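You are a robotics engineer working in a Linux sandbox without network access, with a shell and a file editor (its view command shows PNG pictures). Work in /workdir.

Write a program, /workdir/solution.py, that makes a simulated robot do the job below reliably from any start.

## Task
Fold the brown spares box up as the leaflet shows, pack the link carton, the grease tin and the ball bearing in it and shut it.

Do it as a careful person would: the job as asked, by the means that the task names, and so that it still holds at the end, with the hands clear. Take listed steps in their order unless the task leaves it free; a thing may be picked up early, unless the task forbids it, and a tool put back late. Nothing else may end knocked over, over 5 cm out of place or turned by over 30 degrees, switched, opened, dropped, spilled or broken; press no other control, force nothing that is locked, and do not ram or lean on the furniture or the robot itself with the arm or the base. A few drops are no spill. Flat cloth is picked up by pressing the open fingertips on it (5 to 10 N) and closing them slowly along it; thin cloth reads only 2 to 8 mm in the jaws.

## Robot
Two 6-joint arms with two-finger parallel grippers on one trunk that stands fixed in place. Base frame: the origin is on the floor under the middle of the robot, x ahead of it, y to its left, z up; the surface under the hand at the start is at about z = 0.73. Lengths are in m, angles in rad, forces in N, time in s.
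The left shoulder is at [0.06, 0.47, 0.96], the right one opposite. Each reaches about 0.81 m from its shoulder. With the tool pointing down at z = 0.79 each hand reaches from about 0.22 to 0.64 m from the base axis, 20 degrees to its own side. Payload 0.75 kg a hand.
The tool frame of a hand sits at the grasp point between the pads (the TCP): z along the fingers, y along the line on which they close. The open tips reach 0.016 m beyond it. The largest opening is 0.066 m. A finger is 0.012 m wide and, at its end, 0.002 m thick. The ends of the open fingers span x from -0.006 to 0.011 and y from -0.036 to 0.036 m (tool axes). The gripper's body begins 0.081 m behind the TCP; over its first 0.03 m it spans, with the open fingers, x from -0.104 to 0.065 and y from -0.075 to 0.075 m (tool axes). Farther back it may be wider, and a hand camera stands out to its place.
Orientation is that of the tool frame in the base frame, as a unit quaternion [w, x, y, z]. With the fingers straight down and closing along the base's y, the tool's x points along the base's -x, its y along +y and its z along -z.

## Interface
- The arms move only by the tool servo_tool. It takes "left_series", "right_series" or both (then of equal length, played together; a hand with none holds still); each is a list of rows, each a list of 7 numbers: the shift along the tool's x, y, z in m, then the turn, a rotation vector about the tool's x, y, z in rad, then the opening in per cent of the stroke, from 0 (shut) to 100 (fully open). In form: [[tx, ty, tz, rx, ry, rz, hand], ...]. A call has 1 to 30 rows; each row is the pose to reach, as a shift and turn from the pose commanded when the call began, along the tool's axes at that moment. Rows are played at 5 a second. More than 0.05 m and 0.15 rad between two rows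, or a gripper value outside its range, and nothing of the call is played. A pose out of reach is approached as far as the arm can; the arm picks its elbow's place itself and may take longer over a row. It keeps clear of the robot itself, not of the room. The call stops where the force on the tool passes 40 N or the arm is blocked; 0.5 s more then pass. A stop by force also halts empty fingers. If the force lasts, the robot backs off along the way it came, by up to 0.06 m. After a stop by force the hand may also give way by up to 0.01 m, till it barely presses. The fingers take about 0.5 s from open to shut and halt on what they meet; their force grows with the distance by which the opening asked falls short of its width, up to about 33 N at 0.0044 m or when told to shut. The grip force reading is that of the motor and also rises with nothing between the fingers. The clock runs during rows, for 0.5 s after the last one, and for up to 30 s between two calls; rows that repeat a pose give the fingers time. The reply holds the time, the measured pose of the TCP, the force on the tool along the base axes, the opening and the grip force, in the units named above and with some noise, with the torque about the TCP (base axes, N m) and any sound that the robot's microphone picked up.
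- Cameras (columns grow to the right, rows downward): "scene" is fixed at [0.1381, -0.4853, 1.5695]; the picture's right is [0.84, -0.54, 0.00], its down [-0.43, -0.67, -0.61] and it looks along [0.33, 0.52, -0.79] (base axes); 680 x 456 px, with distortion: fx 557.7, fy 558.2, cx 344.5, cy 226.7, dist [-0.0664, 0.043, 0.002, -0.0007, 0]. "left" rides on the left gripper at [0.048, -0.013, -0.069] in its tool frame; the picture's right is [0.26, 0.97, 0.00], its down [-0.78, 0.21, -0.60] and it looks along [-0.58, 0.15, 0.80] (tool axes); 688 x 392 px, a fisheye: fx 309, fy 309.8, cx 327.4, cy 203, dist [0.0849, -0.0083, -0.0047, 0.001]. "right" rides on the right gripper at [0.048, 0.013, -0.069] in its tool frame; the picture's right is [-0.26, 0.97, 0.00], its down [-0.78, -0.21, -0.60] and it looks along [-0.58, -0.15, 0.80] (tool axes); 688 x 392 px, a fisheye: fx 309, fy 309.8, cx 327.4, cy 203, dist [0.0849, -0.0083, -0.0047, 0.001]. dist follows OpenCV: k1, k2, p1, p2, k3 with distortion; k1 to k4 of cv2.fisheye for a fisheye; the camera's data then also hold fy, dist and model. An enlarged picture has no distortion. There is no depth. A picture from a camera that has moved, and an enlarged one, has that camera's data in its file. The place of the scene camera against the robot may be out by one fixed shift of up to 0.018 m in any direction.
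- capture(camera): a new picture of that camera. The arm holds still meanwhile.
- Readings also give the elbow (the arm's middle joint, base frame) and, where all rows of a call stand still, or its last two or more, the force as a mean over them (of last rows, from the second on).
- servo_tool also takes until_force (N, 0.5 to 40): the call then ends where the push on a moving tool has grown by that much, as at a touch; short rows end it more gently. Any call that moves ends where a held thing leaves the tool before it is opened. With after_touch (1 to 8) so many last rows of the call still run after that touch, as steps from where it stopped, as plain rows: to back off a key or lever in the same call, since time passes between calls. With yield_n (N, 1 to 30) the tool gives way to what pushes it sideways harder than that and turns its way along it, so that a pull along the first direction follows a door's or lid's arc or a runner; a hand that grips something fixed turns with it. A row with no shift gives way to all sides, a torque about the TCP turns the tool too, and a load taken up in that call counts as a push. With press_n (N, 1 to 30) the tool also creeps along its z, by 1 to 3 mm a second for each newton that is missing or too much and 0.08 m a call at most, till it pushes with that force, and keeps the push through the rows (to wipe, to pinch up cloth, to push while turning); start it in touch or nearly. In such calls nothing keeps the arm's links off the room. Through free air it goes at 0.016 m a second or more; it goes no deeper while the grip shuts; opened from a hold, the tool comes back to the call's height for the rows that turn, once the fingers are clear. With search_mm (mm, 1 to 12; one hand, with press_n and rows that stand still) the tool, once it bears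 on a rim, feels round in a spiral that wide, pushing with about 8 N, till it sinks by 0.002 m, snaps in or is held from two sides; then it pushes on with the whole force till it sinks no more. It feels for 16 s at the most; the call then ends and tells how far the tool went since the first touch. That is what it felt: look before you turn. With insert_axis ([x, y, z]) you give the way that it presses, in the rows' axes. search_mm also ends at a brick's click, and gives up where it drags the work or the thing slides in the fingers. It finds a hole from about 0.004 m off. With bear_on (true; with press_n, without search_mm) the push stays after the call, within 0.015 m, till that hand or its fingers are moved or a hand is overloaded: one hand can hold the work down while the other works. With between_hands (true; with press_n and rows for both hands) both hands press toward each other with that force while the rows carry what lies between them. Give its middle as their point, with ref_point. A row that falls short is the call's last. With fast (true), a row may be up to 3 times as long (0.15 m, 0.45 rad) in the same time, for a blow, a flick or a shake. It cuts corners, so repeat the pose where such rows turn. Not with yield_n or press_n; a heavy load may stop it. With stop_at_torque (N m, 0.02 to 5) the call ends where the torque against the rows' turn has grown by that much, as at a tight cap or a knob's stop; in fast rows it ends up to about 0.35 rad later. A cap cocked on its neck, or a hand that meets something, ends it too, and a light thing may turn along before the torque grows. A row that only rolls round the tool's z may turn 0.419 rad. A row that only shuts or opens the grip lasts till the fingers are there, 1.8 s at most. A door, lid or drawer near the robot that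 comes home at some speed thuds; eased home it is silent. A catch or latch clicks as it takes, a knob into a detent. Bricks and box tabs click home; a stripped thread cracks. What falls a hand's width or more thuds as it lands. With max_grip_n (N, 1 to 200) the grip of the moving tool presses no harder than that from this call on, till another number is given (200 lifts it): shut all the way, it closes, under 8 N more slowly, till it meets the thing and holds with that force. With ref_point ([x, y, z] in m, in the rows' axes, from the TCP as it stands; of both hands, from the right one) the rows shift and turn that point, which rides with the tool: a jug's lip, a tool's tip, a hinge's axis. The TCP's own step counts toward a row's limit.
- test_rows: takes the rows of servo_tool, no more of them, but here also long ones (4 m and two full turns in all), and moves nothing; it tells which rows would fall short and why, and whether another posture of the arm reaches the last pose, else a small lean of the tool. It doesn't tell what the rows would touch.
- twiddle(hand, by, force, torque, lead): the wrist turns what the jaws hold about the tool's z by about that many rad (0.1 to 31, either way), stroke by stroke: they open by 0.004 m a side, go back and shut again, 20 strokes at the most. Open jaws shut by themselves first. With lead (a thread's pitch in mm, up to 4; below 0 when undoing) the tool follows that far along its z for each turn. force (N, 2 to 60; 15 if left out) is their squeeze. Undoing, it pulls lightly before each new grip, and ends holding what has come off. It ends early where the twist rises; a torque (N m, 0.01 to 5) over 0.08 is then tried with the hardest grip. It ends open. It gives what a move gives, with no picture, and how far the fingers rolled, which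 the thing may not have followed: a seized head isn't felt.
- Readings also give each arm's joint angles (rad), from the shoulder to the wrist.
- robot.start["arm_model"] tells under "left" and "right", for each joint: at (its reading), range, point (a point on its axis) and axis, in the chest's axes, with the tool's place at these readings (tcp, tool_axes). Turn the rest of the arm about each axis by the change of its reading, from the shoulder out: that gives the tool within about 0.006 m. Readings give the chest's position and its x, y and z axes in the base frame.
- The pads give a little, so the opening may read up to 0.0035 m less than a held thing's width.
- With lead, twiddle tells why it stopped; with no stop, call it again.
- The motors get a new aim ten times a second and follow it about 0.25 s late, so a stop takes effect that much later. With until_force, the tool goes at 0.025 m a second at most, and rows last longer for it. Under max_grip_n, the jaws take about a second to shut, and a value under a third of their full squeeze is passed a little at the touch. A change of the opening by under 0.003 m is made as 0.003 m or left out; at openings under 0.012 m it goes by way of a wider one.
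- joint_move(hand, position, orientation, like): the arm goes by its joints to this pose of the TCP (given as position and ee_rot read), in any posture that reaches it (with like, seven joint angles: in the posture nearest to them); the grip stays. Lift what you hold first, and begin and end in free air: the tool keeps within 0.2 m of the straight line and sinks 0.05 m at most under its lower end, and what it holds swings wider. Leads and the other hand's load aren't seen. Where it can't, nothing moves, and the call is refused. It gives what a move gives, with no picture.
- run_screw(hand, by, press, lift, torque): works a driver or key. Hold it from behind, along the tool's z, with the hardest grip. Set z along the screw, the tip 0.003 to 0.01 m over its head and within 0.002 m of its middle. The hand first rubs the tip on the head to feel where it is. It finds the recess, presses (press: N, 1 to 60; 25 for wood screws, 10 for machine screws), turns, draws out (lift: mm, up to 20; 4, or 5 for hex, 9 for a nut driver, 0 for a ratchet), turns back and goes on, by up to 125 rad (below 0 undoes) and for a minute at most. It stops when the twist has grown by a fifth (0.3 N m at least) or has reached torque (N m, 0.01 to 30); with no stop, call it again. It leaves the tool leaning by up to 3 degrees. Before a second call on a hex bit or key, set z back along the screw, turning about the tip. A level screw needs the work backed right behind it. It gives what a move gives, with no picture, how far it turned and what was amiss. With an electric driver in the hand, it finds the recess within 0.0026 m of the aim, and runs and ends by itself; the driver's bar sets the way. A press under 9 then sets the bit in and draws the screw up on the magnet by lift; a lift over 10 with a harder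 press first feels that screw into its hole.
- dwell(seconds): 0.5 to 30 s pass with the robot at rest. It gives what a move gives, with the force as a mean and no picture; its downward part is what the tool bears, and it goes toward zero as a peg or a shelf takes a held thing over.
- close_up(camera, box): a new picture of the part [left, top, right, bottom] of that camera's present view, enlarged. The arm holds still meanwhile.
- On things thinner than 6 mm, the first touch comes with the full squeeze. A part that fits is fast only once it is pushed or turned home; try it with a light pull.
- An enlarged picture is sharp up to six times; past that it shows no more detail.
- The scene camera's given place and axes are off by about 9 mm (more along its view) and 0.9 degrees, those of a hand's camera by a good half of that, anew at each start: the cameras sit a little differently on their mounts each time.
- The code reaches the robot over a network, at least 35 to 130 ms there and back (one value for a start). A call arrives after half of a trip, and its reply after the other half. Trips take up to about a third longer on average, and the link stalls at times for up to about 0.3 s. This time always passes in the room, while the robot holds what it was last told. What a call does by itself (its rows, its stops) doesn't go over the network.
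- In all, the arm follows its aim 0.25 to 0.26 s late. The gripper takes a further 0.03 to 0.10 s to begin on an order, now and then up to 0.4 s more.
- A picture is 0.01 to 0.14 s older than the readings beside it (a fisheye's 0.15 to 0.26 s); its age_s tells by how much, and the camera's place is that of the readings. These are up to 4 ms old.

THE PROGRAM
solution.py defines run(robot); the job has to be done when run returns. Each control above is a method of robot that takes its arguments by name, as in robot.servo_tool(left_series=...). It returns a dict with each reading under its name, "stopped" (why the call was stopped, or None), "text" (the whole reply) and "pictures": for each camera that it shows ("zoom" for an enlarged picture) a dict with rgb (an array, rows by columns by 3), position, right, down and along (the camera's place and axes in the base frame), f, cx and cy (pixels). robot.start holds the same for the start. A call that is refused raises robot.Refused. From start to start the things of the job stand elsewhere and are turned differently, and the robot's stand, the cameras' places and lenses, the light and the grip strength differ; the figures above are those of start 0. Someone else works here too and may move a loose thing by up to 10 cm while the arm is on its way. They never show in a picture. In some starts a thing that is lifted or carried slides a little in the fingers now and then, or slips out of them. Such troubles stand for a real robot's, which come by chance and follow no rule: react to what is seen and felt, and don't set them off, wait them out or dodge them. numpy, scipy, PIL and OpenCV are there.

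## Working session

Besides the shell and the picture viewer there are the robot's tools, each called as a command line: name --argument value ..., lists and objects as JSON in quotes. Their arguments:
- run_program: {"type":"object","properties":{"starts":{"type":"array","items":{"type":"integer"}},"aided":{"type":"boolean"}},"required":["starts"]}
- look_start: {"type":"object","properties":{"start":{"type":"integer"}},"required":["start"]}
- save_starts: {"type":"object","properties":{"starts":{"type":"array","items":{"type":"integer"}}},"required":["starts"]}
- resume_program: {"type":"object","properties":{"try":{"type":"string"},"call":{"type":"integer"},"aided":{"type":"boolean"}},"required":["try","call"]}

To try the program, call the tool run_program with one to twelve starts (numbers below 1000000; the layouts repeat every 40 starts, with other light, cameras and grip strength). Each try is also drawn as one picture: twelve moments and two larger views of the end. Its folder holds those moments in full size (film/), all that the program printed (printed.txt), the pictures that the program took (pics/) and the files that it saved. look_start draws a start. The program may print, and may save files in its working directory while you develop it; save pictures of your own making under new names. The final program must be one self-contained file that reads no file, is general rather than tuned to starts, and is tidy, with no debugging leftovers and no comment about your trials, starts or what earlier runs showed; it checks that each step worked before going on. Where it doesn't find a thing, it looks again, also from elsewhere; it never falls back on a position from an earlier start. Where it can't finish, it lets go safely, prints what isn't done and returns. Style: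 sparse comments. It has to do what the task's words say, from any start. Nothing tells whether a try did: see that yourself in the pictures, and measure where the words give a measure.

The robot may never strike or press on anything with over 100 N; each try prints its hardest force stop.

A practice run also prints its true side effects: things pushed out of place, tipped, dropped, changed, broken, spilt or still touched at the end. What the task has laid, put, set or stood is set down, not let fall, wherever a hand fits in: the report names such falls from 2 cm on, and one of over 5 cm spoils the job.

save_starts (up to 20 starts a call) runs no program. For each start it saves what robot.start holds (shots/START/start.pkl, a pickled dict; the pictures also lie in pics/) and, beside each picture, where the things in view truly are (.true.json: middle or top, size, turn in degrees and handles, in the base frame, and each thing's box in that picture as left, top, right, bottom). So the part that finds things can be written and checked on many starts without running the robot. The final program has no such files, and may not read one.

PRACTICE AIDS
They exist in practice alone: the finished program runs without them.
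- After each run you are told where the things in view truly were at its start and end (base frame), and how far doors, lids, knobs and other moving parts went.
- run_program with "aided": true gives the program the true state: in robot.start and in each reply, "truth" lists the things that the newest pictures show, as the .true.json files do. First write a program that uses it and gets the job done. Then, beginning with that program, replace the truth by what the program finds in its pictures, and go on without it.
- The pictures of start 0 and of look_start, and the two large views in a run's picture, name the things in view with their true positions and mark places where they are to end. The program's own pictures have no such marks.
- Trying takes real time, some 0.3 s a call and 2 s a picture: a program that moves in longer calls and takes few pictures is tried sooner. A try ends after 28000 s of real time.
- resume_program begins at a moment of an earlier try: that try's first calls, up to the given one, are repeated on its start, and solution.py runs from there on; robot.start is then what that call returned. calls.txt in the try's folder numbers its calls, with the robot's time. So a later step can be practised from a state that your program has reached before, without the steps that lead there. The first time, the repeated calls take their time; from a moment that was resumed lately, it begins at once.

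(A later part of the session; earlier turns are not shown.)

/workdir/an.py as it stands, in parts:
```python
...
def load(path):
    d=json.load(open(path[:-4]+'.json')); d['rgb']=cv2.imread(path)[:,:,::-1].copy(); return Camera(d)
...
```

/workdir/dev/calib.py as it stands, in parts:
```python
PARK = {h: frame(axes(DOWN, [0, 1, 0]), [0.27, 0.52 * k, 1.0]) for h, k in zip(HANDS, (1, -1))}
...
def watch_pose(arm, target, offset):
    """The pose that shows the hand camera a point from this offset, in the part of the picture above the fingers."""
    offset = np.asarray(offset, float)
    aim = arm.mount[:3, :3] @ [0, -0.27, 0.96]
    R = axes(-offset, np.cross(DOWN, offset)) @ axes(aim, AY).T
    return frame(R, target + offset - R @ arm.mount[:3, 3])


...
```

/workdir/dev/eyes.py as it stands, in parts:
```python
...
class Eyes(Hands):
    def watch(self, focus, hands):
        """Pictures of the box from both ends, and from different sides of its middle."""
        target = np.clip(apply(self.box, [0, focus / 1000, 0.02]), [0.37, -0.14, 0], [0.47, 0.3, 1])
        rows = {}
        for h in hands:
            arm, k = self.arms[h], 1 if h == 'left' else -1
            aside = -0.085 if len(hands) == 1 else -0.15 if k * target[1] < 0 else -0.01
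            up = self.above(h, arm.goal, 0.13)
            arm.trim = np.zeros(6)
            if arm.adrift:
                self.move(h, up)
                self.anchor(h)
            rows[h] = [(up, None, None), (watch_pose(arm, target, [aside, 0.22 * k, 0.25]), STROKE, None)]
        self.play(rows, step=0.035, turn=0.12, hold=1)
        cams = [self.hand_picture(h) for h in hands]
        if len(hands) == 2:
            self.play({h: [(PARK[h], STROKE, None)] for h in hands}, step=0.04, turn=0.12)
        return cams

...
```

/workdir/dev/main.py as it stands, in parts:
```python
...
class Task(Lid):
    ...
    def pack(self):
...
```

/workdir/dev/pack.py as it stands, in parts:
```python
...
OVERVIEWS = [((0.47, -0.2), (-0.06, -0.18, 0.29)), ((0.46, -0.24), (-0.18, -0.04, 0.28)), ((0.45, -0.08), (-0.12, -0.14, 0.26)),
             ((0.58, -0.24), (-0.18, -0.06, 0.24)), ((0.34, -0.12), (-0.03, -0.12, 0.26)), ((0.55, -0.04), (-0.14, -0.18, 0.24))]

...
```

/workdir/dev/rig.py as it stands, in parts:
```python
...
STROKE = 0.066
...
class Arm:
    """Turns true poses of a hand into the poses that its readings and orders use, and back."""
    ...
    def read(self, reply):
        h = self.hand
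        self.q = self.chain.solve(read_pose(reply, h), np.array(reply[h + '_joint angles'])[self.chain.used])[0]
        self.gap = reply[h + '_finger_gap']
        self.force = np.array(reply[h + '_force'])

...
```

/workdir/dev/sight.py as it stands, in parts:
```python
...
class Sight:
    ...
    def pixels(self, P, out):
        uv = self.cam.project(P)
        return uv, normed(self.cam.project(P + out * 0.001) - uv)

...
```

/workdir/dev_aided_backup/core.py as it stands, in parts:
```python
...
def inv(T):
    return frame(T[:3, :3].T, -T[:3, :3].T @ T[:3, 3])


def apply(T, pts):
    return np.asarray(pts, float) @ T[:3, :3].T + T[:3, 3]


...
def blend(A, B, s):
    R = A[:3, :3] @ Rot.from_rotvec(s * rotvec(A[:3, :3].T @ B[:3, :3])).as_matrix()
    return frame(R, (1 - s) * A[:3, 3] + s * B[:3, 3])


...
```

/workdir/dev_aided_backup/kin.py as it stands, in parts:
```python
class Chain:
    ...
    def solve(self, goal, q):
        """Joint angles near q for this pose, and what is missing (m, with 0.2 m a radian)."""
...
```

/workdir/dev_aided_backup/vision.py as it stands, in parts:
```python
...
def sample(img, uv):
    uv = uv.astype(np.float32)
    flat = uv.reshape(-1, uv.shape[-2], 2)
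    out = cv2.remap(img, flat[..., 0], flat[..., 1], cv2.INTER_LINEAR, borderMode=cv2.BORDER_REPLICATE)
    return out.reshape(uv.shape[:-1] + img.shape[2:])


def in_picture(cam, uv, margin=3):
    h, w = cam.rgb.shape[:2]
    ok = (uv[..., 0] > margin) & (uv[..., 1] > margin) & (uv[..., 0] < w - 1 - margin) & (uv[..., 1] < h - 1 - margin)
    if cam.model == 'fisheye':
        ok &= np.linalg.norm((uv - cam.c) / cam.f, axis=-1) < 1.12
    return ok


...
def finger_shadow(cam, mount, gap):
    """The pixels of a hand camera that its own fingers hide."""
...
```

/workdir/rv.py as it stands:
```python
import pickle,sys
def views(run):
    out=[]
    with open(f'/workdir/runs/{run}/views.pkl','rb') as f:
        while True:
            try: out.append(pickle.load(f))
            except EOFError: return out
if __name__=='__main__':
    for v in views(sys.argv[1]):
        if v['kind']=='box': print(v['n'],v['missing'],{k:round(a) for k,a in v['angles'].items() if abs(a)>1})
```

```bash
cd /workdir/dev; cat job.py lid.py main.py
```

```text
CREASE = 0.0016


class Job(Packer):
    def fold_up(self, name, along, R, gap, top, wait=0):
        """Over-bends a panel that already stands off the table. CREASE is a crease's torque per degree of the bend."""
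        _, hinge, axis, outline, _ = PANELS[name]
        out = np.array([-axis[1], axis[0]])
        width = np.max((np.array(outline) - hinge) @ out)
        k, now = int(np.sign(R[:2, 1] @ out)), self.angles[name]

        def row(a, extra=0.7):
            spot = hinge + np.abs(axis) * along + out * (width - min(10 / np.sin(np.radians(min(a, 90))), 22))
            load = min(CREASE * a, 0.0034 * (a - now)) * 1000 / (width - 5) + extra * np.clip(a - 135, 0, 14)
            push = panel_frames({name: a})[name][:3, 2] * max(load, 0)
            return self.against(name, {name: a}, spot, R, k, gap, level=a < 90), gap, self.force(push)

        self.travel('left', frame(p=self.force([*out * 0.014, 0])) @ row(now)[0], gap)
        self.work('left', [row(a) for a in np.linspace(now, min(top, 110), 7)], step=0.01)
        self.work('left', [row(a) for a in np.linspace(min(top, 120), top, 4)], step=0.008, hold=1)
        if wait:
            self.take(self.robot.dwell(seconds=wait))
        self.peek('top', 'left', k, 0.35, (0, 0 if name[0] == 's' else 240, 20))
        self.work('left', [row(a, 0) for a in np.linspace(top - 20, top - 55, 3)] + [(row(top - 85)[0], gap, None)], step=0.014)

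    def nudge(self, name):
        """Pushes a side that has sagged outward back upright."""
        s = 1 if name[-1] == '+' else -1

        def row(a, load):
            return self.against(name, {name: a}, (s * 120, 20), stance(AX, 30 if s > 0 else 15, 2 * s), s, 0.04), 0.04, self.force([-s * load, 0, 0])

        clear = row(self.angles[name] - 16, 0)
        self.travel('left', clear[0], 0.04)
        self.work('left', [row(91, 2)], step=0.008, hold=3)
        self.work('left', [clear], step=0.008)

    def fold_ear(self, hand, name, top=140):
        """A pad pushes the ear in near the floor, where it hardly leans on the side; then the shut fingers over-bend it."""
        s, end = (1 if name[-1] == '+' else -1), (1 if name[0] == 'b' else -1)
        sense = int(ACROSS[hand][0])

        def row(a, load=1.0):
            angles = {**self.angles, name: a}
            late = np.clip((a - 40) / 50, 0, 1)
            R = stance(ACROSS[hand], 25 if hand == 'left' else 40, -sense * (2 + 14 * late * (s > 0)))
            gap = 0.03 * np.clip((115 - a) / 30, 0, 1)
            spot = (s * (95 + 10 * late), end * (127 - 4 * late))
            T = self.against(name, angles, spot, R, s * sense * (a < 85), gap, level=True)
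            return T, gap, self.force(panel_frames(angles)[name][:3, 2] * load * np.clip((a - now) / 50, 0, 1.5))

        now = self.angles[name]
        self.travel(hand, frame(p=self.force([s * 0.012, 0, 0])) @ row(now)[0], 0.03)
        self.work(hand, [row(a) for a in np.linspace(now, top, 12)], step=0.012, hold=2)
        self.peek('top', hand)
        self.work(hand, [(row(a, 0)[0], 0.0, None) for a in (115, 90)], step=0.016)
        self.move(hand, frame(p=self.force([0, end * 0.02, 0])) @ self.arms[hand].goal)

    def pinch_ear(self, name, tilt=25):
        """One finger takes the ear round till it can be squeezed flat against its side."""
        s, R = (1 if name[-1] == "+" else -1), stance(AX, tilt)

        def row(a):
            gap = (9 + 46 * np.sin(np.radians(a))) / 1000
            return self.against(name, {**self.angles, name: a}, (s * 100, 128), R, -s, gap, level=True), gap, None

        first = row(self.angles[name] - 12)
        self.travel('left', first[0], first[1])
        self.work('left', [row(a) for a in (85, 105, 125, 145)], step=0.012)
        self.work('left', [(self.at([s * 78, 41, 20], R), 0.0, None)], step=0.008, hold=8, max_grip_n=10)
        self.peek('pinched', 'left', 0, 0.3, (0, 80, 30))
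        self.work('left', [row(a) for a in (145, 120, 100, 80)], step=0.014, max_grip_n=200)

    def crease_inner(self, x=-28, tilt=0):
        """Bends the inner wall's two stiff creases while the front wall is held flat."""
        def row(bend, lean, gap, load):
            angles = dict(top=0.7 * bend, inner=0.3 * bend)
            T = self.against('inner', angles, (x, -179), stance(AY, tilt, -lean), -1, gap)
            return T, gap, self.force(panel_frames(angles)['inner'][:3, 2] * load)

        self.hold('left', (10, -108), stance(AX, 42), 25)
        edge = on_panel('inner', 0, -190, self.angles, 0) * 1000
        R = stance(AY, tilt, -32)
        self.travel('right', self.at([x, edge[1] - 9, 12], R, -1, STROKE), STROKE)
        self.settle('right', self.at([x, edge[1] - 7, 2], R, -1, STROKE))
        under = self.at([x, edge[1] + 0.6 * edge[2], 2], R, -1, STROKE), STROKE, None
        path = [(30, 36, 0.06, 2), (45, 42, 0.045, 3), (60, 46, 0.03, 4), (80, 48, 0.018, 5), (100, 48, 0.015, 6), (120, 48, 0.015, 7), (135, 48, 0.015, 8)]
        self.work('right', [under] + [row(*p) for p in path], step=0.008, hold=2)
        self.peek('top', 'right', -1, 0.3, (0, -100, 30))
        self.work('right', [row(bend, 48, gap, 0) for bend, gap in ((110, 0.015), (80, 0.018), (55, 0.03))], step=0.012)

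    def lift_front(self, x=-10, tilt=20, top=76):
        """Takes the upright inner wall between the fingers and pulls the front wall off the table by it."""
        bend, inner = self.angles['bend'], self.angles['inner']

        def row(front, gap, load):
            slope = bend + front * (98 - bend) / top
            angles = dict(front=front, top=slope - front - inner, inner=inner)
            p = on_panel('inner', x, -170, angles) * 1000
            return self.at(p, stance(AY, tilt, slope - 90)), gap, self.force(panel_frames(angles)['front'][:3, 2] * load)

        start = row(self.angles['front'], 0.03, 0)[0]
        self.travel('right', start @ frame(p=[0, 0, -0.035]), 0.03)
        self.work('right', [(start, 0.03, None)], step=0.012)
        self.work('right', [(start, 0.0, None)], hold=4, max_grip_n=20)
        self.work('right', [row(a, 0.0, 5) for a in np.linspace(10, top, 6)], step=0.008, hold=1)
        self.peek('lift', 'right', 0, 0.3, (0, -100, 30))
        self.work('right', [row(a, 0.0, 0) for a in (60, 38)], step=0.012)
        self.work('right', [row(38, 0.04, 0)], hold=1, max_grip_n=200)
        self.move('right', row(38, 0.04, 0)[0] @ frame(p=[0, 0, -0.04]))

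    def roll_in(self, x=-25, tilt=25):
        """The upper finger leans the inner wall over, the lower one stands the front up behind it; then they squeeze."""
        def row(front, slope, lean, spare, load):
            bend = slope - front
            angles = dict(front=front, top=min(0.8 * bend, 92), inner=max(0.2 * bend, bend - 92))
            F, R = panel_frames(angles), stance(AY, tilt * (1 - lean / 48), -lean)
            tip = on_panel('inner', x, -178, angles, 0)
            wall = (apply(F['front'], [[x / 1000, y, 0] for y in np.linspace(-0.138, -0.09, 49)]) - tip) @ R
            gap = np.clip(-wall[wall[:, 2] < max(wall[0, 2] + 1e-4, 0), 1].min() + spare / 1000, 0, STROKE)
            return self.against('inner', angles, (x, -178), R, 1, gap), gap, self.force(load)

        front, slope = self.angles['front'], self.angles['front'] + self.angles['bend']
        first = row(front, slope, 48, 30, (0, 0, 0))
        self.clicks = 0
        self.travel('right', frame(p=self.force([0, -0.012, 0.012 * (slope > 130)])) @ first[0], first[1])
        start = [(front + 10, 122, 25, 1), (50, 140, 15, 2), (54, 154, 8, 3)]
        self.work('right', [first] + [row(max(f, front), max(a, slope), 48, spare, (0, 2, -down)) for f, a, spare, down in start], step=0.01)
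        path = [(56, 157, 48, 0, (0, 3, -2)), (72, 159, 48, 0, (0, 4, -1)), (87, 163, 46, 0, (0, 5, 0)), (88, 178, 38, 0, (0, 4, -2)), (88, 195, 27, 0, (0, 4, -5)),
                (89, 215, 14, 0, (0, 3, -6)), (89, 238, 4, 0, (0, 3, -3)), (90, 258, 2, 0, (0, 3, 0)), (90, 270, 1, -2, (0, 3, 0))]
        for f, a, *rest in path:
            self.work('right', [row(max(f, front), max(a, slope), *rest)], step=0.008, hold=1)
            if a in (163, 215, 270):
                self.peek(str((f, a)), 'right', 1, 0.3, (0, -80, 40))

    def straddle_wall(self, x=-25, tilt=25):
        """Takes the rolled wall between the fingers afresh."""
        R = stance(AY, tilt, -1)
        self.travel('right', self.at([x, -91, 66], R, -1, 0.045), 0.045)
        self.work('right', [(self.at([x, -91, 21], R, -1, 0.045), 0.045, None), (self.at([x, -88, 21], R, -1, 0.008), 0.008, None)], step=0.008, hold=1)

    def seat_wall(self, tilt=25):
        """Rocks the squeezed wall, so that the inner one slides down and its tabs find their slots."""
        low = self.tip('right', -1)
        for lean in (1, 6, 11, 4, -3, -8, -13, -16):
            T = self.at([low[0], -88, low[2]], stance(AY, tilt, -lean), -1, self.arms['right'].gap)
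            self.work('right', [(T, 0.0, self.force([0, 0, 4 * min(lean, 0) / 5]))], hold=2, turn=0.04)
            if self.clicks >= 2:
                break
        self.work('right', [(T, 0.025, None)], hold=2)
        self.move('right', T @ frame(p=[0, 0, -0.06]))
        self.peek('out', 'right', 1, 0.3, (0, -80, 40))

    def press_wall(self):
        """Presses the rolled wall down over each tab, and then square."""
        for x, force in ((-45, 15), (45, 15), (0, 29)):
            self.press('right', self.at([x, -81, 53], stance(AY, 25)), force, 0.0)
            self.lift_off('right')
class Lid(Job):
    def lift_lid(self, top=56):
        """Takes the flap between the fingers and pulls the back wall and the lid off the table by it."""
        def row(rise, gap, load=0.0):
            flap = min(self.angles['flap'], 104 - rise)
            angles = dict(back=0.85 * rise, lid=0.15 * rise, flap=flap)
            p = on_panel('flap', 0, 322, angles) * 1000
            return self.at(p, stance(AY, 10, 90 - rise - flap)), gap, self.force(panel_frames(angles)['lid'][:3, 2] * load)

        self.travel('left', row(0, 0.03)[0] @ frame(p=[0, 0, -0.035]), 0.03)
        self.work('left', [row(0, 0.03)], step=0.012, hold=1)
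        self.work('left', [row(0, 0)], hold=4, max_grip_n=12)
        self.work('left', [row(a, 0, 1.5) for a in np.linspace(8, top, 6)], step=0.012, hold=2)
        self.peek('lifted', 'left', 0, 0.45, (0, 120, 60))
        self.work('left', [row(a, 0) for a in np.linspace(top - 10, 24, 3)], step=0.015)
        self.work('left', [row(22, 0.03)], hold=1, max_grip_n=200)
        self.move('left', self.arms['left'].goal @ frame(p=[0, 0, -0.04]))

    def lid_row(self, rise, load=1.5, gap=0.04):
        back = min(0.72 * rise, 90)
        angles = dict(back=back, lid=rise - back)
        R = stance(AX, np.interp(rise, (20, 50, 130, 165, 180), (60, 66, 60, 50, 43)))
        T = self.against('lid', angles, (0, np.interp(rise, (20, 60, 125, 150), (280, 262, 250, 228))), R, 0, gap)
        return T, gap, self.force(panel_frames(angles)['lid'][:3, 2] * load)

    def swing_lid(self):
        """Gets under the raised lid and carries it over, till it leans on the fingers above the box."""
        rise = np.clip(self.angles['back'] + self.angles['lid'], 16, 115)
        first = self.lid_row(rise, 0)
        self.travel('left', frame(p=self.force([0, 0.05, 0])) @ first[0], 0.04)
        self.work('left', [first] + [self.lid_row(r) for r in (28, 38, 50, 60, 75, 90, 105, 122) if r > rise], step=0.015, hold=1)
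        self.peek('122', 'left', 0, 0.45, (0, 60, 60))
        self.release_front()
        self.move('left', self.lid_row(138), self.lid_row(152), step=0.01, hold=1)

    def tuck(self):
        """One right finger keeps the lid down, the other bends the springy flap in; the left hand stands behind the box."""
        def tips(gape, flap):
            angles = dict(back=90, lid=90 - gape, flap=flap)
            return on_panel('lid', 0, 272, angles, 0) * 1000, on_panel('flap', 0, 321, angles, 0) * 1000

        def row(upper, lower, load=0.0, down=1.5):
            _, y, z = upper - lower
            gap = np.hypot(y, z) / 1000
            return self.at(lower, stance(AY, 0, -np.degrees(np.arctan2(z, y))), -1, gap), gap, self.force([0, load, -down])

        def both(*path, **options):
            self.play({'right': [row(*tips(gape, flap), load) for gape, flap, load in path],
                       'left': [(stop, 0.05, self.force([0, -load, 0])) for _, _, load in path]}, step=0.005, turn=0.06, hold=1, **options)

        now = self.angles['flap']
        first = row(*tips(28, now - 10))
        self.travel('right', frame(p=UP * 0.02) @ first[0], first[1], 0.16)
        self.move('right', row(*tips(23, now)), step=0.008, hold=1)
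        self.peek('engaged', 'right', 0, 0.3, (0, -20, 60))
        stop = self.against('back', dict(back=90), (0, 126), stance(AX, 48), 0, 0.05)
        self.move('left', frame(p=self.force([0, 0.02, 0.02])) @ self.arms['left'].goal, frame(p=self.force([0, 0.025, 0.045])) @ stop,
                  frame(p=self.force([0, 0.02, 0])) @ stop, gap=0.05)
        self.move('left', stop, step=0.008, hold=1)
        self.peek('behind', 'left', 0, 0.3, (0, -20, 60))
        load = 2.5
        both((21, 85, 1.5), (19, 100, 2), (18, 112, load))
        for _ in range(4):
            short = self.tip('left')[1] - self.tip('right', -1)[1] - (91.3 - tips(18, 112)[1][1])
            self.peek(f'short {short:.1f}', 'right', -1, 0.3, (0, -20, 60))
            if short < 2:
                break
            load += min(0.5 * short, 2.5)
            both((18, 112, load))
        both((13, 108, load), (9.5, 104, load))
        self.peek('tuck', 'right', -1, 0.3, (0, -20, 60))
        rest = np.array([0, -86, 57])
        self.play({'right': [row(tips(gape, 90)[0], rest, 0, 3) for gape in (7, 0)], 'left': [(stop, None, None)] * 2}, step=0.005, turn=0.06, hold=2)
        self.peek('shut', 'right', 1, 0.3, (0, -20, 60))
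# Where the box stands for each stage so that both arms reach: y, and how y changes with the box's x.
PLACES = dict(prising=(0.16, 0.7), sides=(0.15, -0.3), front=(0.108, -0.75), packing=(-0.035, -0.3), lid=(-0.112, 0.9), wings=(-0.12, -0.3))
SIGNS = {'-': -1, '+': 1}
# How each panel is prised up: closing direction, a point of its crease, the way out to its edge, its length, the hand's tilt.
PRISING = {'bend': (AY, (0, -136.6), -AY, 53.4, 12), 'flap': (AY, (0, 300), AY, 40, 0),
           **{'side' + end: (AX, (81.5 * s, 0), s * AX, 50.1, 0) for end, s in SIGNS.items()},
           **{'wing' + end: (AX, (77 * s, 235), s * AX, 41.6, 0) for end, s in SIGNS.items()}}
WALLED = {'side-': 89, 'side+': 89, 'fear-': 90, 'fear+': 90, 'front': 89.5, 'bend': 179}


class Task(Lid):
    def survey(self, focus=0):
        """Takes the hands off the box and looks at it."""
        holding = self.holder and self.holder[0]
        self.attempt(self.park, *[h for h in HANDS if h != holding])
        self.attempt(self.let_go)
        self.look(focus)

    def insist(self, what, done, act, focus=0, tries=3):
        """Repeats a step till the pictures show that it has worked."""
        for attempt in range(tries):
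            if done():
                return
            self.note(f'{what} #{attempt}')
            self.attempt(act, attempt)
            self.survey(focus)
        if not done():
            raise Trouble(f'could not {what}')

    def place(self, stage, within=0.008, turn=3):
        y, slope = PLACES[stage]
        x = max(0.408, self.edges[0] + 0.078)
        goal = planar(x, y + slope * (x - 0.39), 0)

        def there():
            off = inv(goal) @ self.box
            return abs(off[0, 3]) < max(within, 0.01) and abs(off[1, 3]) < within and abs(yaw_of(off)) < turn

        self.insist('slide the box to its place', there, lambda _: self.drag(goal), 140 * (y < 0), 5)

    def prise(self, name):
        on_lid = name[0] in 'wf'

        def act(attempt):
            self.place('lid' if on_lid else 'prising', 0.012, 4)
            self.hoped = {name: 17 if name == 'bend' else 25}
            self.pry(*PRISING[name], (2.7, 3.1, 2.3)[attempt % 3])

        self.insist(f'prise up the {name}', lambda: self.angles[name] > (10 if name == 'bend' else 15), act, 160 * on_lid, 6)

    def least(self, kind):
        return min(self.angles[kind + end] for end in SIGNS)

    def begin(self):
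        self.box = calibrate(self)
        self.angles, self.hoped, self.loose, self.things = hinges(dict.fromkeys(RANGES, 0.0)), {}, list(RANGES), {}
        self.edges = table_edges([self.overview(*view) for view in OVERVIEWS[1::-1]])
        self.stow()
        self.survey()

    def raise_panels(self):
        self.place('prising')
        for name in ('bend', 'side-', 'side+'):
            self.prise(name)

    def fold_sides(self):
        for end, s in SIGNS.items():
            def act(attempt):
                self.prise('side' + end)
                self.place('sides', 0.016)
                self.hold('right', (-22 * s, -50), stance(-AX, 42), gap=STROKE)
                self.hoped = {'side' + end: 92, 'bear' + end: -38, 'fear' + end: -38}
                self.fold_up('side' + end, 20, stance(AX, 22 if s > 0 else 14, 8 * s), STROKE, min(154 + 4 * attempt, 162), 6)

            self.insist('fold a side up', lambda: self.angles['side' + end] > 84, act, tries=4)

    def fold_ears(self):
        def ears(hand, kind):
            for end in SIGNS:
                if self.angles[kind + end] < 55:
                    self.hoped.update({kind + end: 70, 'side' + end: self.angles['side' + end] - 7})
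                    self.fold_ear(hand, kind + end)

        def back(_):
            self.place('sides', 0.016)
            self.hold('right', (0, -56), stance(-AX, 43), 18)
            ears('left', 'bear')

        def front(_):
            self.place('front')
            self.hold('left', (0, 28), stance(AX, 38), 18)
            ears('right', 'fear')

        def upright(_):
            self.place('front', 0.014)
            self.hold('right', (0, -40), stance(-AX, 38), 18)
            for name in ('side-', 'side+'):
                if self.angles[name] < 86:
                    self.hoped[name] = 92
                    self.nudge(name)

        self.insist('fold the back ears in', lambda: self.least('bear') > 55, back, tries=4)
        self.insist('fold the front ears in', lambda: self.least('fear') > 55, front, tries=4)
        self.insist('set the sides upright', lambda: self.least('side') > 85, upright)

    def fold_front(self):
        def crease(_):
            self.prise('bend')
            self.place('front', 0.014)
            self.hoped = dict(bend=68)
            self.crease_inner()

        def lift(_):
            self.place('front', 0.012, 15)
            self.hold('left', (8, 20), stance(AX, 42), 25)
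            self.hoped = {'front': 34, 'bend': 50, 'side-': 80, 'side+': 80}
            self.lift_front()

        def roll(_):
            self.place('front', 0.014, 15)
            self.hold('left', (8, 20), stance(AX, 42), 25)
            self.hoped = WALLED
            self.roll_in() if self.angles['front'] < 75 else self.straddle_wall()
            self.seat_wall()
            self.press_wall()

        self.insist('crease the inner wall', lambda: self.angles['bend'] > 52, crease)
        self.insist('raise the front wall', lambda: self.angles['front'] > 15, lift)
        self.clicks = 0
        self.insist('roll the inner wall in', lambda: self.angles['front'] > 78 and self.clicks >= 2, roll, tries=4)
        self.angles = hinges({**self.angles, **WALLED})
        self.loose = [name for name in self.loose if name not in WALLED]

    def crease_ears(self):
        def pinch(_):
            self.place('front', 0.02, 6)
            self.grip_front()
            for name in ('bear-', 'bear+'):
                if self.angles[name] < 86:
                    self.hoped[name] = 91
                    self.pinch_ear(name)
            self.park('left')
            self.release_front()

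        self.insist('crease the back ears', lambda: self.least('bear') > 86, pinch)

    def pack(self):
        def off_spot(name):
            return np.linalg.norm(apply(inv(self.box), self.things[name][:3, 3])[:2] * 1000 - THINGS[name]['spot'])

        def inside(name):
            return np.abs(apply(inv(self.box), self.things[name][:3, 3])[:2]).max() < 0.075

        self.stow()
        self.survey()
        for _ in range(10):
            self.place('packing', 0.012)
            self.find_things(THINGS, any(map(inside, THINGS)))
            astray = [name for name in THINGS if inside(name) and off_spot(name) > 14]
            outside = [name for name in THINGS if not inside(name)]
            self.note(f'packing: astray {astray} outside {outside} ' + ' '.join(f'{off_spot(n):.0f}' for n in THINGS))
            if astray:
                self.attempt(self.rake, astray[0], apply(self.box, np.r_[THINGS[astray[0]]['spot'], 0] / 1000)[:2])
            elif outside:
                self.stow(outside)
                self.attempt(self.put_in, outside[0])
            else:
                return
            self.survey(60)
        raise Trouble('could not pack all three things')

    def raise_lid_panels(self):
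        self.place('lid')
        for name in ('wing-', 'wing+', 'flap'):
            self.prise(name)

    def fold_lid_panels(self):
        for end, s in (('+', 1), ('-', -1)):
            def act(attempt):
                self.prise('wing' + end)
                self.place('wings', 0.014)
                self.hold('right', (-25 * s, 173), stance(AX, -22), 20, 0.03)
                self.hoped = {'wing' + end: 102}
                self.fold_up('wing' + end, 254, stance(AX, 20 if s > 0 else 10, 7 * s), STROKE, min(166 + 3 * attempt, 172), 5)

            self.insist('fold a wing up', lambda: self.angles['wing' + end] > 95, act, 160, 4)

        def flap(attempt):
            self.prise('flap')
            self.place('wings', 0.014)
            self.hold('right', (0, 170), stance(AX, -23), 20, 0.045)
            self.hoped = dict(flap=66)
            self.fold_up('flap', 0, stance(AY, 0, 20), 0.04, 120 + 8 * attempt)

        self.insist('fold the flap up', lambda: self.angles['flap'] > 52, flap, 160)

    def shut(self):
        def rise():
            return self.angles['back'] + self.angles['lid']

        def act(_):
            if rise() < 8:
                self.place('wings', 0.014)
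            self.grip_front()
            if rise() < 8:
                self.hoped = dict(back=13)
                self.lift_lid()
                self.look(160, ['left'])
            self.hoped = dict(back=90, lid=62)
            self.swing_lid()
            self.look(0, ['right'])
            self.hoped = dict(back=89, lid=91)
            self.tuck()
            self.lift_off('right')
            self.move('left', frame(p=self.force([0, 0.03, 0])) @ self.arms['left'].goal)

        self.loose = ['back', 'lid']
        self.insist('shut the lid', lambda: rise() > 171, act, 60)

    STEPS = ('begin', 'raise_panels', 'fold_sides', 'fold_ears', 'fold_front', 'crease_ears', 'pack', 'raise_lid_panels', 'fold_lid_panels', 'shut')
```

```bash
cd /workdir/dev; cat lab.py x.py; cd ..; cat mk.sh mkx.py lg.sh t10.py
```

```text
import pickle, time, os, traceback
np.set_printoptions(suppress=True, linewidth=200)
NAMES = {'left side': 'side-', 'right side': 'side+', 'left front ear': 'fear-', 'right front ear': 'fear+', 'left back ear': 'bear-', 'right back ear': 'bear+',
         'front wall': 'front', 'wall top': 'top', 'inner wall': 'inner', 'back wall': 'back', 'lid': 'lid', 'lid flap': 'flap', 'left lid wing': 'wing-', 'right lid wing': 'wing+'}
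PIVOTS = {'inner': (0, -143.3), 'top': (0, -136.6), 'front': (0, -86.6), 'back': (0, 86.6), 'lid': (0, 136.7), 'side+': (81.5, 0), 'side-': (-81.5, 0), 'fear+': (107.3, -83.2),
          'fear-': (-107.3, -83.2), 'bear+': (107.3, 83.2), 'bear-': (-107.3, 83.2), 'wing+': (76.8, 218.3), 'wing-': (-76.8, 218.3)}
LOG = open('log.txt', 'a', buffering=1)
def log(*a): print(*a, file=LOG)

class Spy:
    """Development wrapper: counts calls and keeps the truth."""
    def __init__(self, robot):
        self._r, self.start, self.n, self.truth, self.fresh, self.file, self.t = robot, robot.start, 0, {}, {}, None, 0
        self.Refused, self.last = robot.Refused, robot.start
        self._note(robot.start)
    def _note(self, r):
        for t in r.get('truth') or []: self.truth[t['name']] = self.fresh[t['name']] = t
        for k, pic in (r.get('pictures') or {}).items():
            self.file = f'v{self.n:04d}_{k}'
            if self.n: cv2.imwrite(self.file + '.png', pic['rgb'][:, :, ::-1]); pickle.dump({a: b for a, b in pic.items() if a != 'rgb'}, open(self.file + '.pkl', 'wb'))
        self.t = r.get('time', self.t)
    def __getattr__(self, name):
        def call(**kw):
            r = getattr(self._r, name)(**kw); self.n += 1; self._note(r)
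            for line in r['text'].split('\n'):
                if line and not re.match(r'(taken|time|stops so far|left_|right_|chest|.*joints allow|.*times; it has|.*picture|.*\.png)', line): log('  TEXT', self.n, line[:260])
            if r.get('stopped') and 'left the tool' not in r['stopped']:
                for h in HANDS:
                    log('  STOP', h, 'before', self.last.get(h + '_position'), self.last.get(h + '_force'), 'after', r[h + '_position'], r[h + '_force'], r[h + '_joint angles'], np.round(kw.get(h + '_series', [[0]])[:3], 3).tolist())
            if 'left_position' in r: self.last = r
            return r
        return call

class Lab(Task):
    trace = ''; peeks = True; shown = {}
    def note(self, text): log(f'[{self.robot.n} {self.robot.t:.0f}s] {text}')
    @property
    def aided(self): return bool(self.robot.truth)
    def checkpoint(self, name, quiet=False):
        d = {k: v for k, v in self.__dict__.items() if k not in ('robot', 'reply', 'arms', 'cams')}
        d['_arms'] = {h: {k: (v.__dict__ if k in ('chain', 'lens') else v) for k, v in a.__dict__.items()} for h, a in self.arms.items()}
        d['_n'], d['_truth'] = self.robot.n, self.robot.truth
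        pickle.dump(d, open(f'ck_{name}.pkl', 'wb')); quiet or self.note(f'=== checkpoint {name}')
    @classmethod
    def restore(cls, robot, path):
        d = pickle.load(open(path, 'rb')); g = cls.__new__(cls)
        def mk(c, dd):
            o = c.__new__(c); o.__dict__.update(dd); return o
        g.__dict__.update({k: v for k, v in d.items() if k[0] != '_'})
        g.robot, g.reply = Spy(robot), robot.start
        g.robot.n = d['_n']; g.robot.truth = {**d['_truth'], **g.robot.truth}
        g.arms = {h: mk(Arm, {k: mk(Chain, v) if k == 'chain' else mk(Camera, v) if k == 'lens' else v for k, v in a.items()}) for h, a in d['_arms'].items()}
        return g
    def scene_picture(self, centre, width):
        if 'scene_' not in self.__dict__:
            self.scene_ = {k: v for k, v in Camera(self.robot.capture(camera='scene')['pictures']['scene']).__dict__.items()}
        scene = Camera.__new__(Camera); scene.__dict__.update(self.scene_)
        rows, cols = scene.rgb.shape[:2]; u, v = scene.project(centre)
        w = min(width * scene.f[0] / np.linalg.norm(scene.T[:3, 3] - centre), cols) / 2; h = w * rows / cols
        u, v = np.clip(u, w, cols - w), np.clip(v, h, rows - h)
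        self.robot.close_up(camera='scene', box=[int(u - w), int(v - h), int(u + w), int(v + h)])
    def read_truth(self):
        """True pose (refined from the pivots) and angles, from the freshest pictures."""
        fresh = {NAMES[n[17:]]: t for n, t in self.robot.fresh.items() if n[17:] in NAMES}
        self.true_angles = A = {**getattr(self, 'true_angles', {}), **{n: t['now'] for n, t in fresh.items()}}
        b = self.robot.truth['brown spares box']; B = planar(*b['centre'][:2], b['yaw'])
        use = [n for n in fresh if n in PIVOTS]
        if len(use) > 4 and not b['tilt']:
            P = np.array([on_panel(n, *PIVOTS[n], A)[:2] for n in use]); Q = np.array([fresh[n]['pivot'][:2] for n in use])
            p, q = P - P.mean(0), Q - Q.mean(0); yaw = np.degrees(np.arctan2((p[:, 0] * q[:, 1] - p[:, 1] * q[:, 0]).sum(), (p * q).sum()))
            B = planar(*(Q.mean(0) - rot(UP, yaw)[:2, :2] @ P.mean(0)), yaw)
        self.__dict__.setdefault('gauge', self.box @ inv(B))
        return self.gauge @ B, A, [n for n in NAMES.values() if n not in fresh], b
    def report(self, tag, B, A, missing, b, before=None):
        d = inv(self.box if before is None else before) @ B
        changed = {n: v for n, v in A.items() if abs(v - self.shown.get(n, 0)) > 1.5}; self.shown = {**self.shown, **changed}
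        self.note(f"  {tag} | " + ' '.join(f'{n}={v:.0f}' for n, v in sorted(changed.items())) + f" | off {d[0, 3] * 1000:.0f} {d[1, 3] * 1000:.0f} {yaw_of(d):.1f}"
                  + (f" z{b['centre'][2] * 1000 - 731:.0f} tilt{b['tilt']}" if b['tilt'] or b['centre'][2] > 0.7325 else ''))
    def keep(self, kind, **kw):
        with open('views.pkl', 'ab') as f: pickle.dump(dict(kind=kind, n=self.robot.n, **kw), f)
    def hand_picture(self, hand):
        cam = super().hand_picture(hand); cam.meta = (self.robot.file, cam.T, self.arms[hand].mount, self.arms[hand].gap); self.cams = {**getattr(self, 'cams', {}), hand: cam.meta}; return cam
    def stow(self, *a):
        if 'gauge' not in self.__dict__:
            self.note(f'edges {np.round(self.edges, 3)} views {[(a, b, float(c)) for a, b, c in self.views if c > 5 or b < 100]}')
            if self.aided: self.robot.fresh = {}; self.scene_picture(apply(self.box, [0, 0.07, 0]), 0.5); self.read_truth()
            else: self.gauge = np.eye(4)
        super().stow(*a)
    def survey(self, focus=0):
        if self.aided: self.robot.fresh = {}; self.scene_picture(apply(self.box, [0, focus / 1000, 0.02]), 0.5); self.early = self.read_truth()[2]
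        super().survey(focus); self.checkpoint(str(self.robot.n), True)
    def look(self, focus=0, hands=HANDS):
        self.robot.fresh, self.cams, before, hoped = {}, {}, (self.box, dict(self.angles)), dict(self.hoped)
        try: super().look(focus, hands)
        finally:
            tag = f'look ({self.box[0, 3]:.3f} {self.box[1, 3]:.3f} {yaw_of(self.box):.0f})'
            if self.aided:
                t = list(self.read_truth()); t[2] = [n for n in t[2] if n in getattr(self, 'early', t[2])]; self.early = list(NAMES.values())
                A = {**t[1], 'bend': t[1].get('top', 0) + t[1].get('inner', 0)}; d = inv(t[0]) @ self.box
                wrong = ' '.join(f'{n}:{self.angles[n]:.0f}/{A[n]:.0f}' for n in self.loose if n in A and n not in t[2] and abs(A[n] - self.angles[n]) > 4.5)
                self.report(tag + (f' WRONG {wrong}' if wrong else '') + (f' POSE {(d[:2, 3] * 1000).round(1)} {yaw_of(d):.1f}' if stride(d, np.eye(4), 0.0035, 0.02) > 1 else ''), *t, before[0])
            else:
                t = (self.box, {n: a for n, a in self.angles.items() if n != 'bend'}, [], dict(tilt=0, centre=[0, 0, 0])); self.report(tag, *t, before[0])
            self.keep('box', cams=self.cams, before=before, hoped=hoped, loose=self.loose, box=t[0], angles=dict(t[1]), missing=t[2], focus=focus, aided=self.aided)
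    def peek(self, tag='', h=None, k=0, size=0.4, at=(0, 0, 30)):
        if not (self.peeks and self.aided): return
        self.robot.fresh = {}; self.scene_picture(apply(self.box, np.array(at) / 1000), size)
        self.report(f'peek {tag} ' + ('' if h is None else f"tip {self.tip(h, k).round(1)} F {self.arms[h].force} gap {self.arms[h].gap * 1000:.0f}"), *self.read_truth())
    def true_things(self):
        return {n: self.gauge @ planar(*t['centre'][:2], t['yaw']) for n, t in self.robot.fresh.items() if n in THINGS}
    def overview(self, *a):
        self.robot.fresh = {}; cam = super().overview(*a)
        if 'gauge' in self.__dict__: self.keep('things', cam=cam.meta, things=self.true_things(), box=self.box)
        return cam
    def find_things(self, names, *a):
        n = self.robot.n; super().find_things(names, *a)
        for name in names:
            if name in self.robot.truth:
                t = self.robot.truth[name]; d = (self.things[name] - self.gauge @ planar(*t['centre'][:2], 0))[:2, 3] * 1000
                if np.abs(d).max() > 8: self.note(f'WRONG {name} {d.round()} true {t["centre"]} tilt {t.get("tilt")}')
        if self.robot.n - n > 5: self.note(f'    found after {self.robot.n - n} calls')
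    def hover(self, name, f):
        self.robot.fresh = {}; r = super().hover(name, f)
        self.keep('thing', cam=self.cams['right'], name=name, things=self.true_things(), box=self.box)
        if r is None: self.note(f'MOVED? {name} from {self.things[name][:2, 3].round(3)} true {self.robot.truth.get(name, {}).get("centre")}')
        return r
    def play(self, paths, **kw):
        try: super().play(paths, **kw)
        finally:
            for h in paths:
                if h[0] in self.trace:
                    a = self.arms[h]; e = np.degrees(rotvec(a.goal[:3, :3].T @ a.pose()[:3, :3]))
                    f = lambda v: ','.join(f'{x:.1f}' for x in v)
                    log(f"     {self.robot.n}{h[0]} {f(self.tip(h, -1))} / {f(self.tip(h, 1))} g{a.gap * 1000:.1f}/{self.reply[h + '_grip_force']:.0f} F{','.join(f'{x:.0f}' for x in a.force)} d{','.join(f'{x:.0f}' for x in (a.pose() - a.goal)[:3, 3] * 1000)} r{f(e)}")
    def pry(self, *a, **k):
        self.trace = 'l'
        try: super().pry(*a, **k)
        finally: self.trace = ''
    def steps(self, first='begin', last='shut'):
        S = self.STEPS
        for step in S[S.index(first):S.index(last) + 1]:
            try:
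                if step != 'begin': self.checkpoint(step)
                getattr(self, step)()
            except (Trouble, self.robot.Refused) as e:
                self.note(f'FAILED {step}: {e}'); print('FAILED', step, e); return
            except Exception:
                traceback.print_exc(); return
        self.checkpoint('end'); print('done', self.robot.n, round(self.robot.t))
RESUMES = [(807.4, '/workdir/runs/072_start38/ck_crease_ears.pkl', "\ng.hold('left', (8, 20), stance(AX, 42), 25)\nfor x,y,f in ((-45,-80,15),(45,-80,15),(0,-80,24),(0,-79,24),(0,-80,30)):\n    g.press('right', g.at([x, y, 53], stance(AY, 25)), f, 0.0); g.peek(f'pressed {x} {y} {f}','right',0,0.2,(0,-80,40)); log('      ',g.true_angles['top'],g.true_angles['inner'],g.true_angles['front'])\n    g.lift_off('right'); g.peek('up','right',0,0.2,(0,-80,40)); log('      ',g.true_angles['top'],g.true_angles['inner'],g.true_angles['front'])")]
def run(robot):
    t = robot.start['time']
    if t < 1: return Lab(Spy(robot)).steps()
    _, path, code = min(RESUMES, key=lambda r: abs(r[0] - t)); g = Lab.restore(robot, path); log(path, t)
    exec(code, {**globals(), 'g': g})
#!/bin/sh
cd /workdir; (for f in core model vision sight things kin rig calib moves eyes pack job lid main "$@"; do cat dev/$f.py; echo; echo; done) > solution.py; python3 -m py_compile solution.py && echo built
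"""mkx.py run:checkpoint[:code] ... -> dev/x.py that resumes each; whole runs use steps()."""
import sys,pickle,os,re
rows=[]
for a in sys.argv[1:]:
    run,ck,*code=a.split(':',2); path=f'/workdir/runs/{run}/ck_{ck}.pkl'; n=pickle.load(open(path,'rb'))['_n']
    t=float([l for l in open(f'runs/{run}/calls.txt') if l.split()[0]==str(n)][0].split()[1])
    rows.append((t,path,code[0] if code else f"g.steps('{ck}')")); print(run,'call',n,'t',t)
open('dev/x.py','w').write(f'''RESUMES = {rows!r}
def run(robot):
    t = robot.start['time']
    if t < 1: return Lab(Spy(robot)).steps()
    _, path, code = min(RESUMES, key=lambda r: abs(r[0] - t)); g = Lab.restore(robot, path); log(path, t)
    exec(code, {{**globals(), 'g': g}})
''')
os.system('./mk.sh lab x')
#!/bin/sh
grep -v '^     [0-9]*[lr] ' /workdir/runs/$1/log.txt | grep -v 'shove\| rake ' | sed 's/the commanded pose is now the measured one//; s/(the readings are from after the stop)//; s/ ???* | off/ | off/' | cut -c1-${2:-170}
from vd import *
import json
st=pickle.load(open('shots/12/start.pkl','rb')); arms={h:Arm(st,h) for h in HANDS}
def q_of(h,T):
    a=arms[h]; q=a.chain.solve(PARK[h],a.q)[0]
    for s in np.linspace(0,1,8): q,m=a.chain.solve(blend(PARK[h],T,s),q)
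    return q,m
for x in (0.37,0.41,0.47):
  for y in (-0.14,-0.01,0.01,0.15,0.3):
    out=[]
    for h,k in zip(HANDS,(1,-1)):
        T=watch_pose(arms[h],np.array([x,y,0.75]),[-0.15 if k*y<0 else -0.01,0.22*k,0.25]); q,m=q_of(h,T); w=apply(T,[0,0,-0.2])
        out.append(f'{h[0]} miss{m*1000:.0f} reach{np.linalg.norm(w-arms[h].chain.shoulder):.2f} tcp{T[:3,3].round(2)} q3 {q[2]:.2f} q5 {q[4]:.2f} q6 {q[5]:.1f}')
    print(x,y,*out)
a=arms['right']; c=a.lens; hid=finger_shadow(c,a.mount,STROKE).astype(np.float32)
Ts=[watch_pose(a,np.r_[t,0.748],o) for t,o in OVERVIEWS+[((0.41,-0.04),(-0.04,-0.08,0.25)),((0.46,-0.04),(-0.04,-0.08,0.25))]]
for T in Ts: q,m=q_of('right',T); print(T[:3,3].round(2),q.round(2),round(m*1000))
for y in np.arange(0.1,-0.42,-0.04):
    row=''
    for x in np.arange(0.28,0.72,0.04):
        P=np.array([[x+i,y+j,0.748] for i in (-.035,.035) for j in (-.035,.035)]); n=''
        for k,T in enumerate(Ts[:6]):
            uv=c.pixels(apply(inv(T@a.mount),P))
            if (in_picture(c,uv)&(sample(hid,uv[None])[0]<.5)).all(): n+=str(k)
        row+=f'{n:7s}'
    print(f'{y:5.2f}',row)
```

```bash
cd /workdir; sed -i 's/\[0.47, 0.3, 1\])/[0.46, 0.24, 1])/' dev/eyes.py
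python3 - <<'E'
import re
p='dev/pack.py'; s=open(p).read()
s=s.replace("""((0.58, -0.24), (-0.18, -0.06, 0.24)), ((0.34, -0.12), (-0.03, -0.12, 0.26)), ((0.55, -0.04), (-0.14, -0.18, 0.24))]""",
"""((0.58, -0.24), (-0.18, -0.06, 0.24)), ((0.31, -0.2), (0.1, -0.1, 0.26)), ((0.55, -0.04), (-0.14, -0.18, 0.24))]""")
open(p,'w').write(s)
E
./mk.sh lab x; cat vd.py; python3 t10.py
```

```text
built
"""vision data helpers"""
import sys,pickle,os,glob
_cwd=os.getcwd(); os.chdir('/tmp'); sys.path.insert(0,'/workdir')
import solution as S
from solution import *
os.chdir(_cwd)
from rv import views
from mont import montage
def cam_of(run,meta):
    p=pickle.load(open(f'/workdir/runs/{run}/{meta[0]}.pkl','rb')); p['rgb']=cv2.imread(f'/workdir/runs/{run}/{meta[0]}.png')[:,:,::-1].copy()
    c=Camera(p); c.T=meta[1]; c.hidden=finger_shadow(c,meta[2],meta[3]) if len(meta)>2 else np.zeros(c.rgb.shape[:2],bool)
    return c
def wire(cam,box,angles,col=(0,0,255),z=2,im=None):
    if im is None: im=cv2.resize(cam.rgb[:,:,::-1],None,fx=z,fy=z,interpolation=cv2.INTER_CUBIC)
    F=panel_frames(angles)
    for n,p in PANELS.items():
        V=np.array(p[3],float); t=np.linspace(0,1,8)[:,None,None]
        Q=(V*(1-t)+np.roll(V,-1,0)*t).transpose(1,0,2).reshape(-1,2)
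        uv=cam.project(apply(box@F[n],np.c_[Q,np.full(len(Q),1.5)]/1000))
        cv2.polylines(im,[(((uv+.5)*z-.5)*16).astype(np.int32)],True,col,1,cv2.LINE_AA,4)
    return im
0.37 -0.14 l miss0 reach0.44 tcp[0.27 0.02 0.96] q3 1.71 q5 0.75 q6 0.1 r miss0 reach0.38 tcp[ 0.37 -0.29  0.95] q3 1.97 q5 1.14 q6 -1.4
0.37 -0.01 l miss0 reach0.34 tcp[0.27 0.15 0.96] q3 2.14 q5 0.68 q6 -0.2 r miss0 reach0.44 tcp[ 0.37 -0.16  0.95] q3 1.72 q5 1.08 q6 -1.1
0.37 0.01 l miss0 reach0.44 tcp[0.37 0.16 0.95] q3 1.72 q5 1.08 q6 -1.1 r miss0 reach0.34 tcp[ 0.27 -0.15  0.96] q3 2.14 q5 0.68 q6 -0.2
0.37 0.15 l miss0 reach0.38 tcp[0.37 0.3  0.95] q3 1.98 q5 1.14 q6 -1.5 r miss0 reach0.45 tcp[ 0.27 -0.01  0.96] q3 1.67 q5 0.76 q6 0.1
0.37 0.3 l miss0 reach0.37 tcp[0.37 0.45 0.95] q3 2.02 q5 1.30 q6 -1.9 r miss0 reach0.58 tcp[0.27 0.14 0.96] q3 0.78 q5 1.12 q6 0.2
0.41 -0.14 l miss0 reach0.46 tcp[0.31 0.02 0.96] q3 1.63 q5 0.78 q6 -0.0 r miss0 reach0.42 tcp[ 0.41 -0.29  0.95] q3 1.82 q5 1.18 q6 -1.4
0.41 -0.01 l miss0 reach0.36 tcp[0.31 0.15 0.96] q3 2.06 q5 0.70 q6 -0.3 r miss0 reach0.47 tcp[ 0.41 -0.16  0.95] q3 1.57 q5 1.14 q6 -1.1
0.41 0.01 l miss0 reach0.47 tcp[0.41 0.16 0.95] q3 1.57 q5 1.14 q6 -1.1 r miss0 reach0.36 tcp[ 0.31 -0.15  0.96] q3 2.06 q5 0.70 q6 -0.3
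0.41 0.15 l miss0 reach0.42 tcp[0.41 0.3  0.95] q3 1.83 q5 1.19 q6 -1.5 r miss0 reach0.47 tcp[ 0.31 -0.01  0.96] q3 1.59 q5 0.79 q6 -0.0
0.41 0.3 l miss0 reach0.41 tcp[0.41 0.45 0.95] q3 1.87 q5 1.32 q6 -1.8 r miss0 reach0.59 tcp[0.31 0.14 0.96] q3 0.60 q5 1.20 q6 0.2
0.47 -0.14 l miss0 reach0.49 tcp[0.37 0.02 0.96] q3 1.46 q5 0.85 q6 -0.2 r miss0 reach0.47 tcp[ 0.47 -0.29  0.95] q3 1.56 q5 1.27 q6 -1.4
0.47 -0.01 l miss0 reach0.40 tcp[0.37 0.15 0.96] q3 1.90 q5 0.76 q6 -0.5 r miss0 reach0.52 tcp[ 0.47 -0.16  0.95] q3 1.30 q5 1.26 q6 -1.2
0.47 0.01 l miss0 reach0.52 tcp[0.47 0.16 0.95] q3 1.30 q5 1.26 q6 -1.2 r miss0 reach0.40 tcp[ 0.37 -0.15  0.96] q3 1.90 q5 0.76 q6 -0.5
0.47 0.15 l miss0 reach0.47 tcp[0.47 0.3  0.95] q3 1.57 q5 1.27 q6 -1.5 r miss0 reach0.50 tcp[ 0.37 -0.01  0.96] q3 1.42 q5 0.86 q6 -0.1
0.47 0.3 l miss0 reach0.46 tcp[0.47 0.45 0.95] q3 1.61 q5 1.38 q6 -1.8 r miss99 reach0.62 tcp[0.37 0.14 0.96] q3 0.25 q5 1.48 q6 0.1
[ 0.43 -0.32  0.98] [ 0.26  0.14  1.69  0.24  1.28 -1.1 ] 0
[ 0.34 -0.27  0.97] [ 0.62 -0.15  2.06 -0.01  0.98  0.36] 0
[ 0.38 -0.17  0.95] [ 0.69  0.15  1.78  0.15  0.98 -0.28] 0
[ 0.47 -0.28  0.94] [ 0.4   0.17  1.81  0.08  0.84 -0.01] 0
[ 0.37 -0.26  0.95] [ 0.54  0.2   1.7   0.12  1.35 -1.89] 0
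[ 0.46 -0.17  0.94] [ 0.57  0.31  1.6   0.28  0.89 -0.53] 0
[ 0.4  -0.08  0.93] [ 0.83  0.63  1.08  0.08  1.47 -0.32] 0
[ 0.45 -0.08  0.93] [ 0.76  0.8   0.77  0.08  1.61 -0.38] 0
 0.10        5      15     1      0      03     02     02     025    025    025    
 0.06 2             15     15     0      023    02     025    025    025    025    
 0.02 2             1      15     05     0235   02     0245   025    025    025    
-0.02 4      2             12     025    0235   0245   0245   025    025    02     
-0.06 4             2      12     02     02345  02345  0245   05     0             
-0.10 4                    12     02     024    02345  045    05     5      1      
-0.14 4      4      4      14     024    024    0234   05     15     1      13     
-0.18 04     04     04     014    0124   012    0123   0135   135    135    135    
-0.22 4      4      04     01     01     012    0123   0123   135    135    135    
-0.26 4                    1      01     012    0123   0123   1235   1235   135    
-0.30                      1      1      1      0123   0123   0123   012    01235  
-0.34                      1      1             3      023    023    02     02     
-0.38                      1      1      1      3      3      03     0      0      
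```

```bash
cd /workdir; cat > t11.py <<'E'
from vd import *
st=pickle.load(open('shots/12/start.pkl','rb')); a=Arm(st,'right')
def q_of(T):
    q=a.chain.solve(PARK['right'],a.q)[0]
    for s in np.linspace(0,1,6): q,m=a.chain.solve(blend(PARK['right'],T,s),q)
    return q,m
c=a.lens; hid=finger_shadow(c,a.mount,STROKE).astype(np.float32)
G=np.array([(x,y) for x in np.arange(0.28,0.69,0.02) for y in np.arange(-0.37,0.06,0.02)])
P=np.array([[[x+i,y+j,0.748] for i,j in ((-.033,0),(.033,0),(0,.033),(0,-.033),(0,0))] for x,y in G])
def cover(T):
    L=apply(inv(T@a.mount),P); uv=c.pixels(L)
    d=L[:,4]@(T@a.mount)[:3,:3].T
    return (in_picture(c,uv)&(sample(hid,uv)<.5)).all(1)&(np.linalg.norm(d,axis=1)<0.43)&(np.hypot(d[:,0],d[:,1])<-d[:,2]*1.2)
cands=[]
for tx in np.arange(0.3,0.63,0.04):
  for ty in np.arange(-0.32,0.03,0.04):
    for o in ((-0.06,-0.18,0.29),(-0.18,-0.04,0.28),(-0.12,-0.14,0.26),(0,-0.16,0.28),(0,-0.1,0.3),(-0.1,-0.02,0.3),(-0.05,-0.1,0.3)):
        T=watch_pose(a,np.r_[tx,ty,0.748],o); q,m=q_of(T)
        B=apply(T,[[x, y, z] for x in (-0.105, 0.065) for y in (-0.075, 0.075) for z in (-0.08, -0.13)])
        if m<1e-3 and q[4]>0.5 and np.linalg.norm(apply(T,[0,0,-.2])-a.chain.shoulder)<0.57 and T[0,3]>0.24 and B[:,0].max()<0.56: cands.append(((round(tx,2),round(ty,2)),o,cover(T)))
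print(len(cands),len(G))
n=sum(cover(watch_pose(a,np.r_[t,0.748],o))*1 for t,o in OVERVIEWS[:2]); print((n==0).sum())
for k in range(6):
    w=(n==0)*1.0+(n==1)*0.15
    b=max(cands,key=lambda cnd:(cnd[2]*w).sum()); n=n+b[2]; print(tuple(map(float,b[0])),b[1],(n==0).sum(),(n<2).sum())
    if k in (3,5): print('\n'.join(''.join(str(v) for v in r) for r in n.reshape(21,-1).T[::-1]))
E
python3 t11.py
```

```text
302 462
228
(0.38, -0.04) (-0.1, -0.02, 0.3) 111 299
(0.46, -0.0) (-0.06, -0.18, 0.29) 56 230
(0.54, -0.04) (-0.18, -0.04, 0.28) 26 196
(0.34, -0.08) (-0.1, -0.02, 0.3) 11 131
221111111334322111100
222223122444333111110
223233343444433111110
223334443444432211110
112344443444433311111
112234443444443311111
112223444544443322221
112223334555543322222
122223343455554322222
222223343334455321111
233223323333554321111
233334222334443311111
233323223333334211111
133323323333333211111
222323323333333231111
222223323333333320000
222222243333333321110
222222233333333321111
222223222233333321111
222223222223222111111
222223111222221111111
111112111111011111111
(0.46, -0.12) (-0.05, -0.1, 0.3) 6 81
(0.54, -0.2) (-0.18, -0.04, 0.28) 5 48
221111112556432111100
222223123666444211110
223233345666544221110
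223334445666543322110
212344444666544422211
223234454666554422111
223323555766554432221
223334445777754422322
123334454677765333322
222334454556676432221
233224434555775432221
233334333556665422221
233323234555556322222
133323324555555433222
222323323555555453332
222223323455555542222
222222243445555543332
222222233444555532222
222223222344455532222
222223222334333222222
222223112333332222222
111112112222122222221
```

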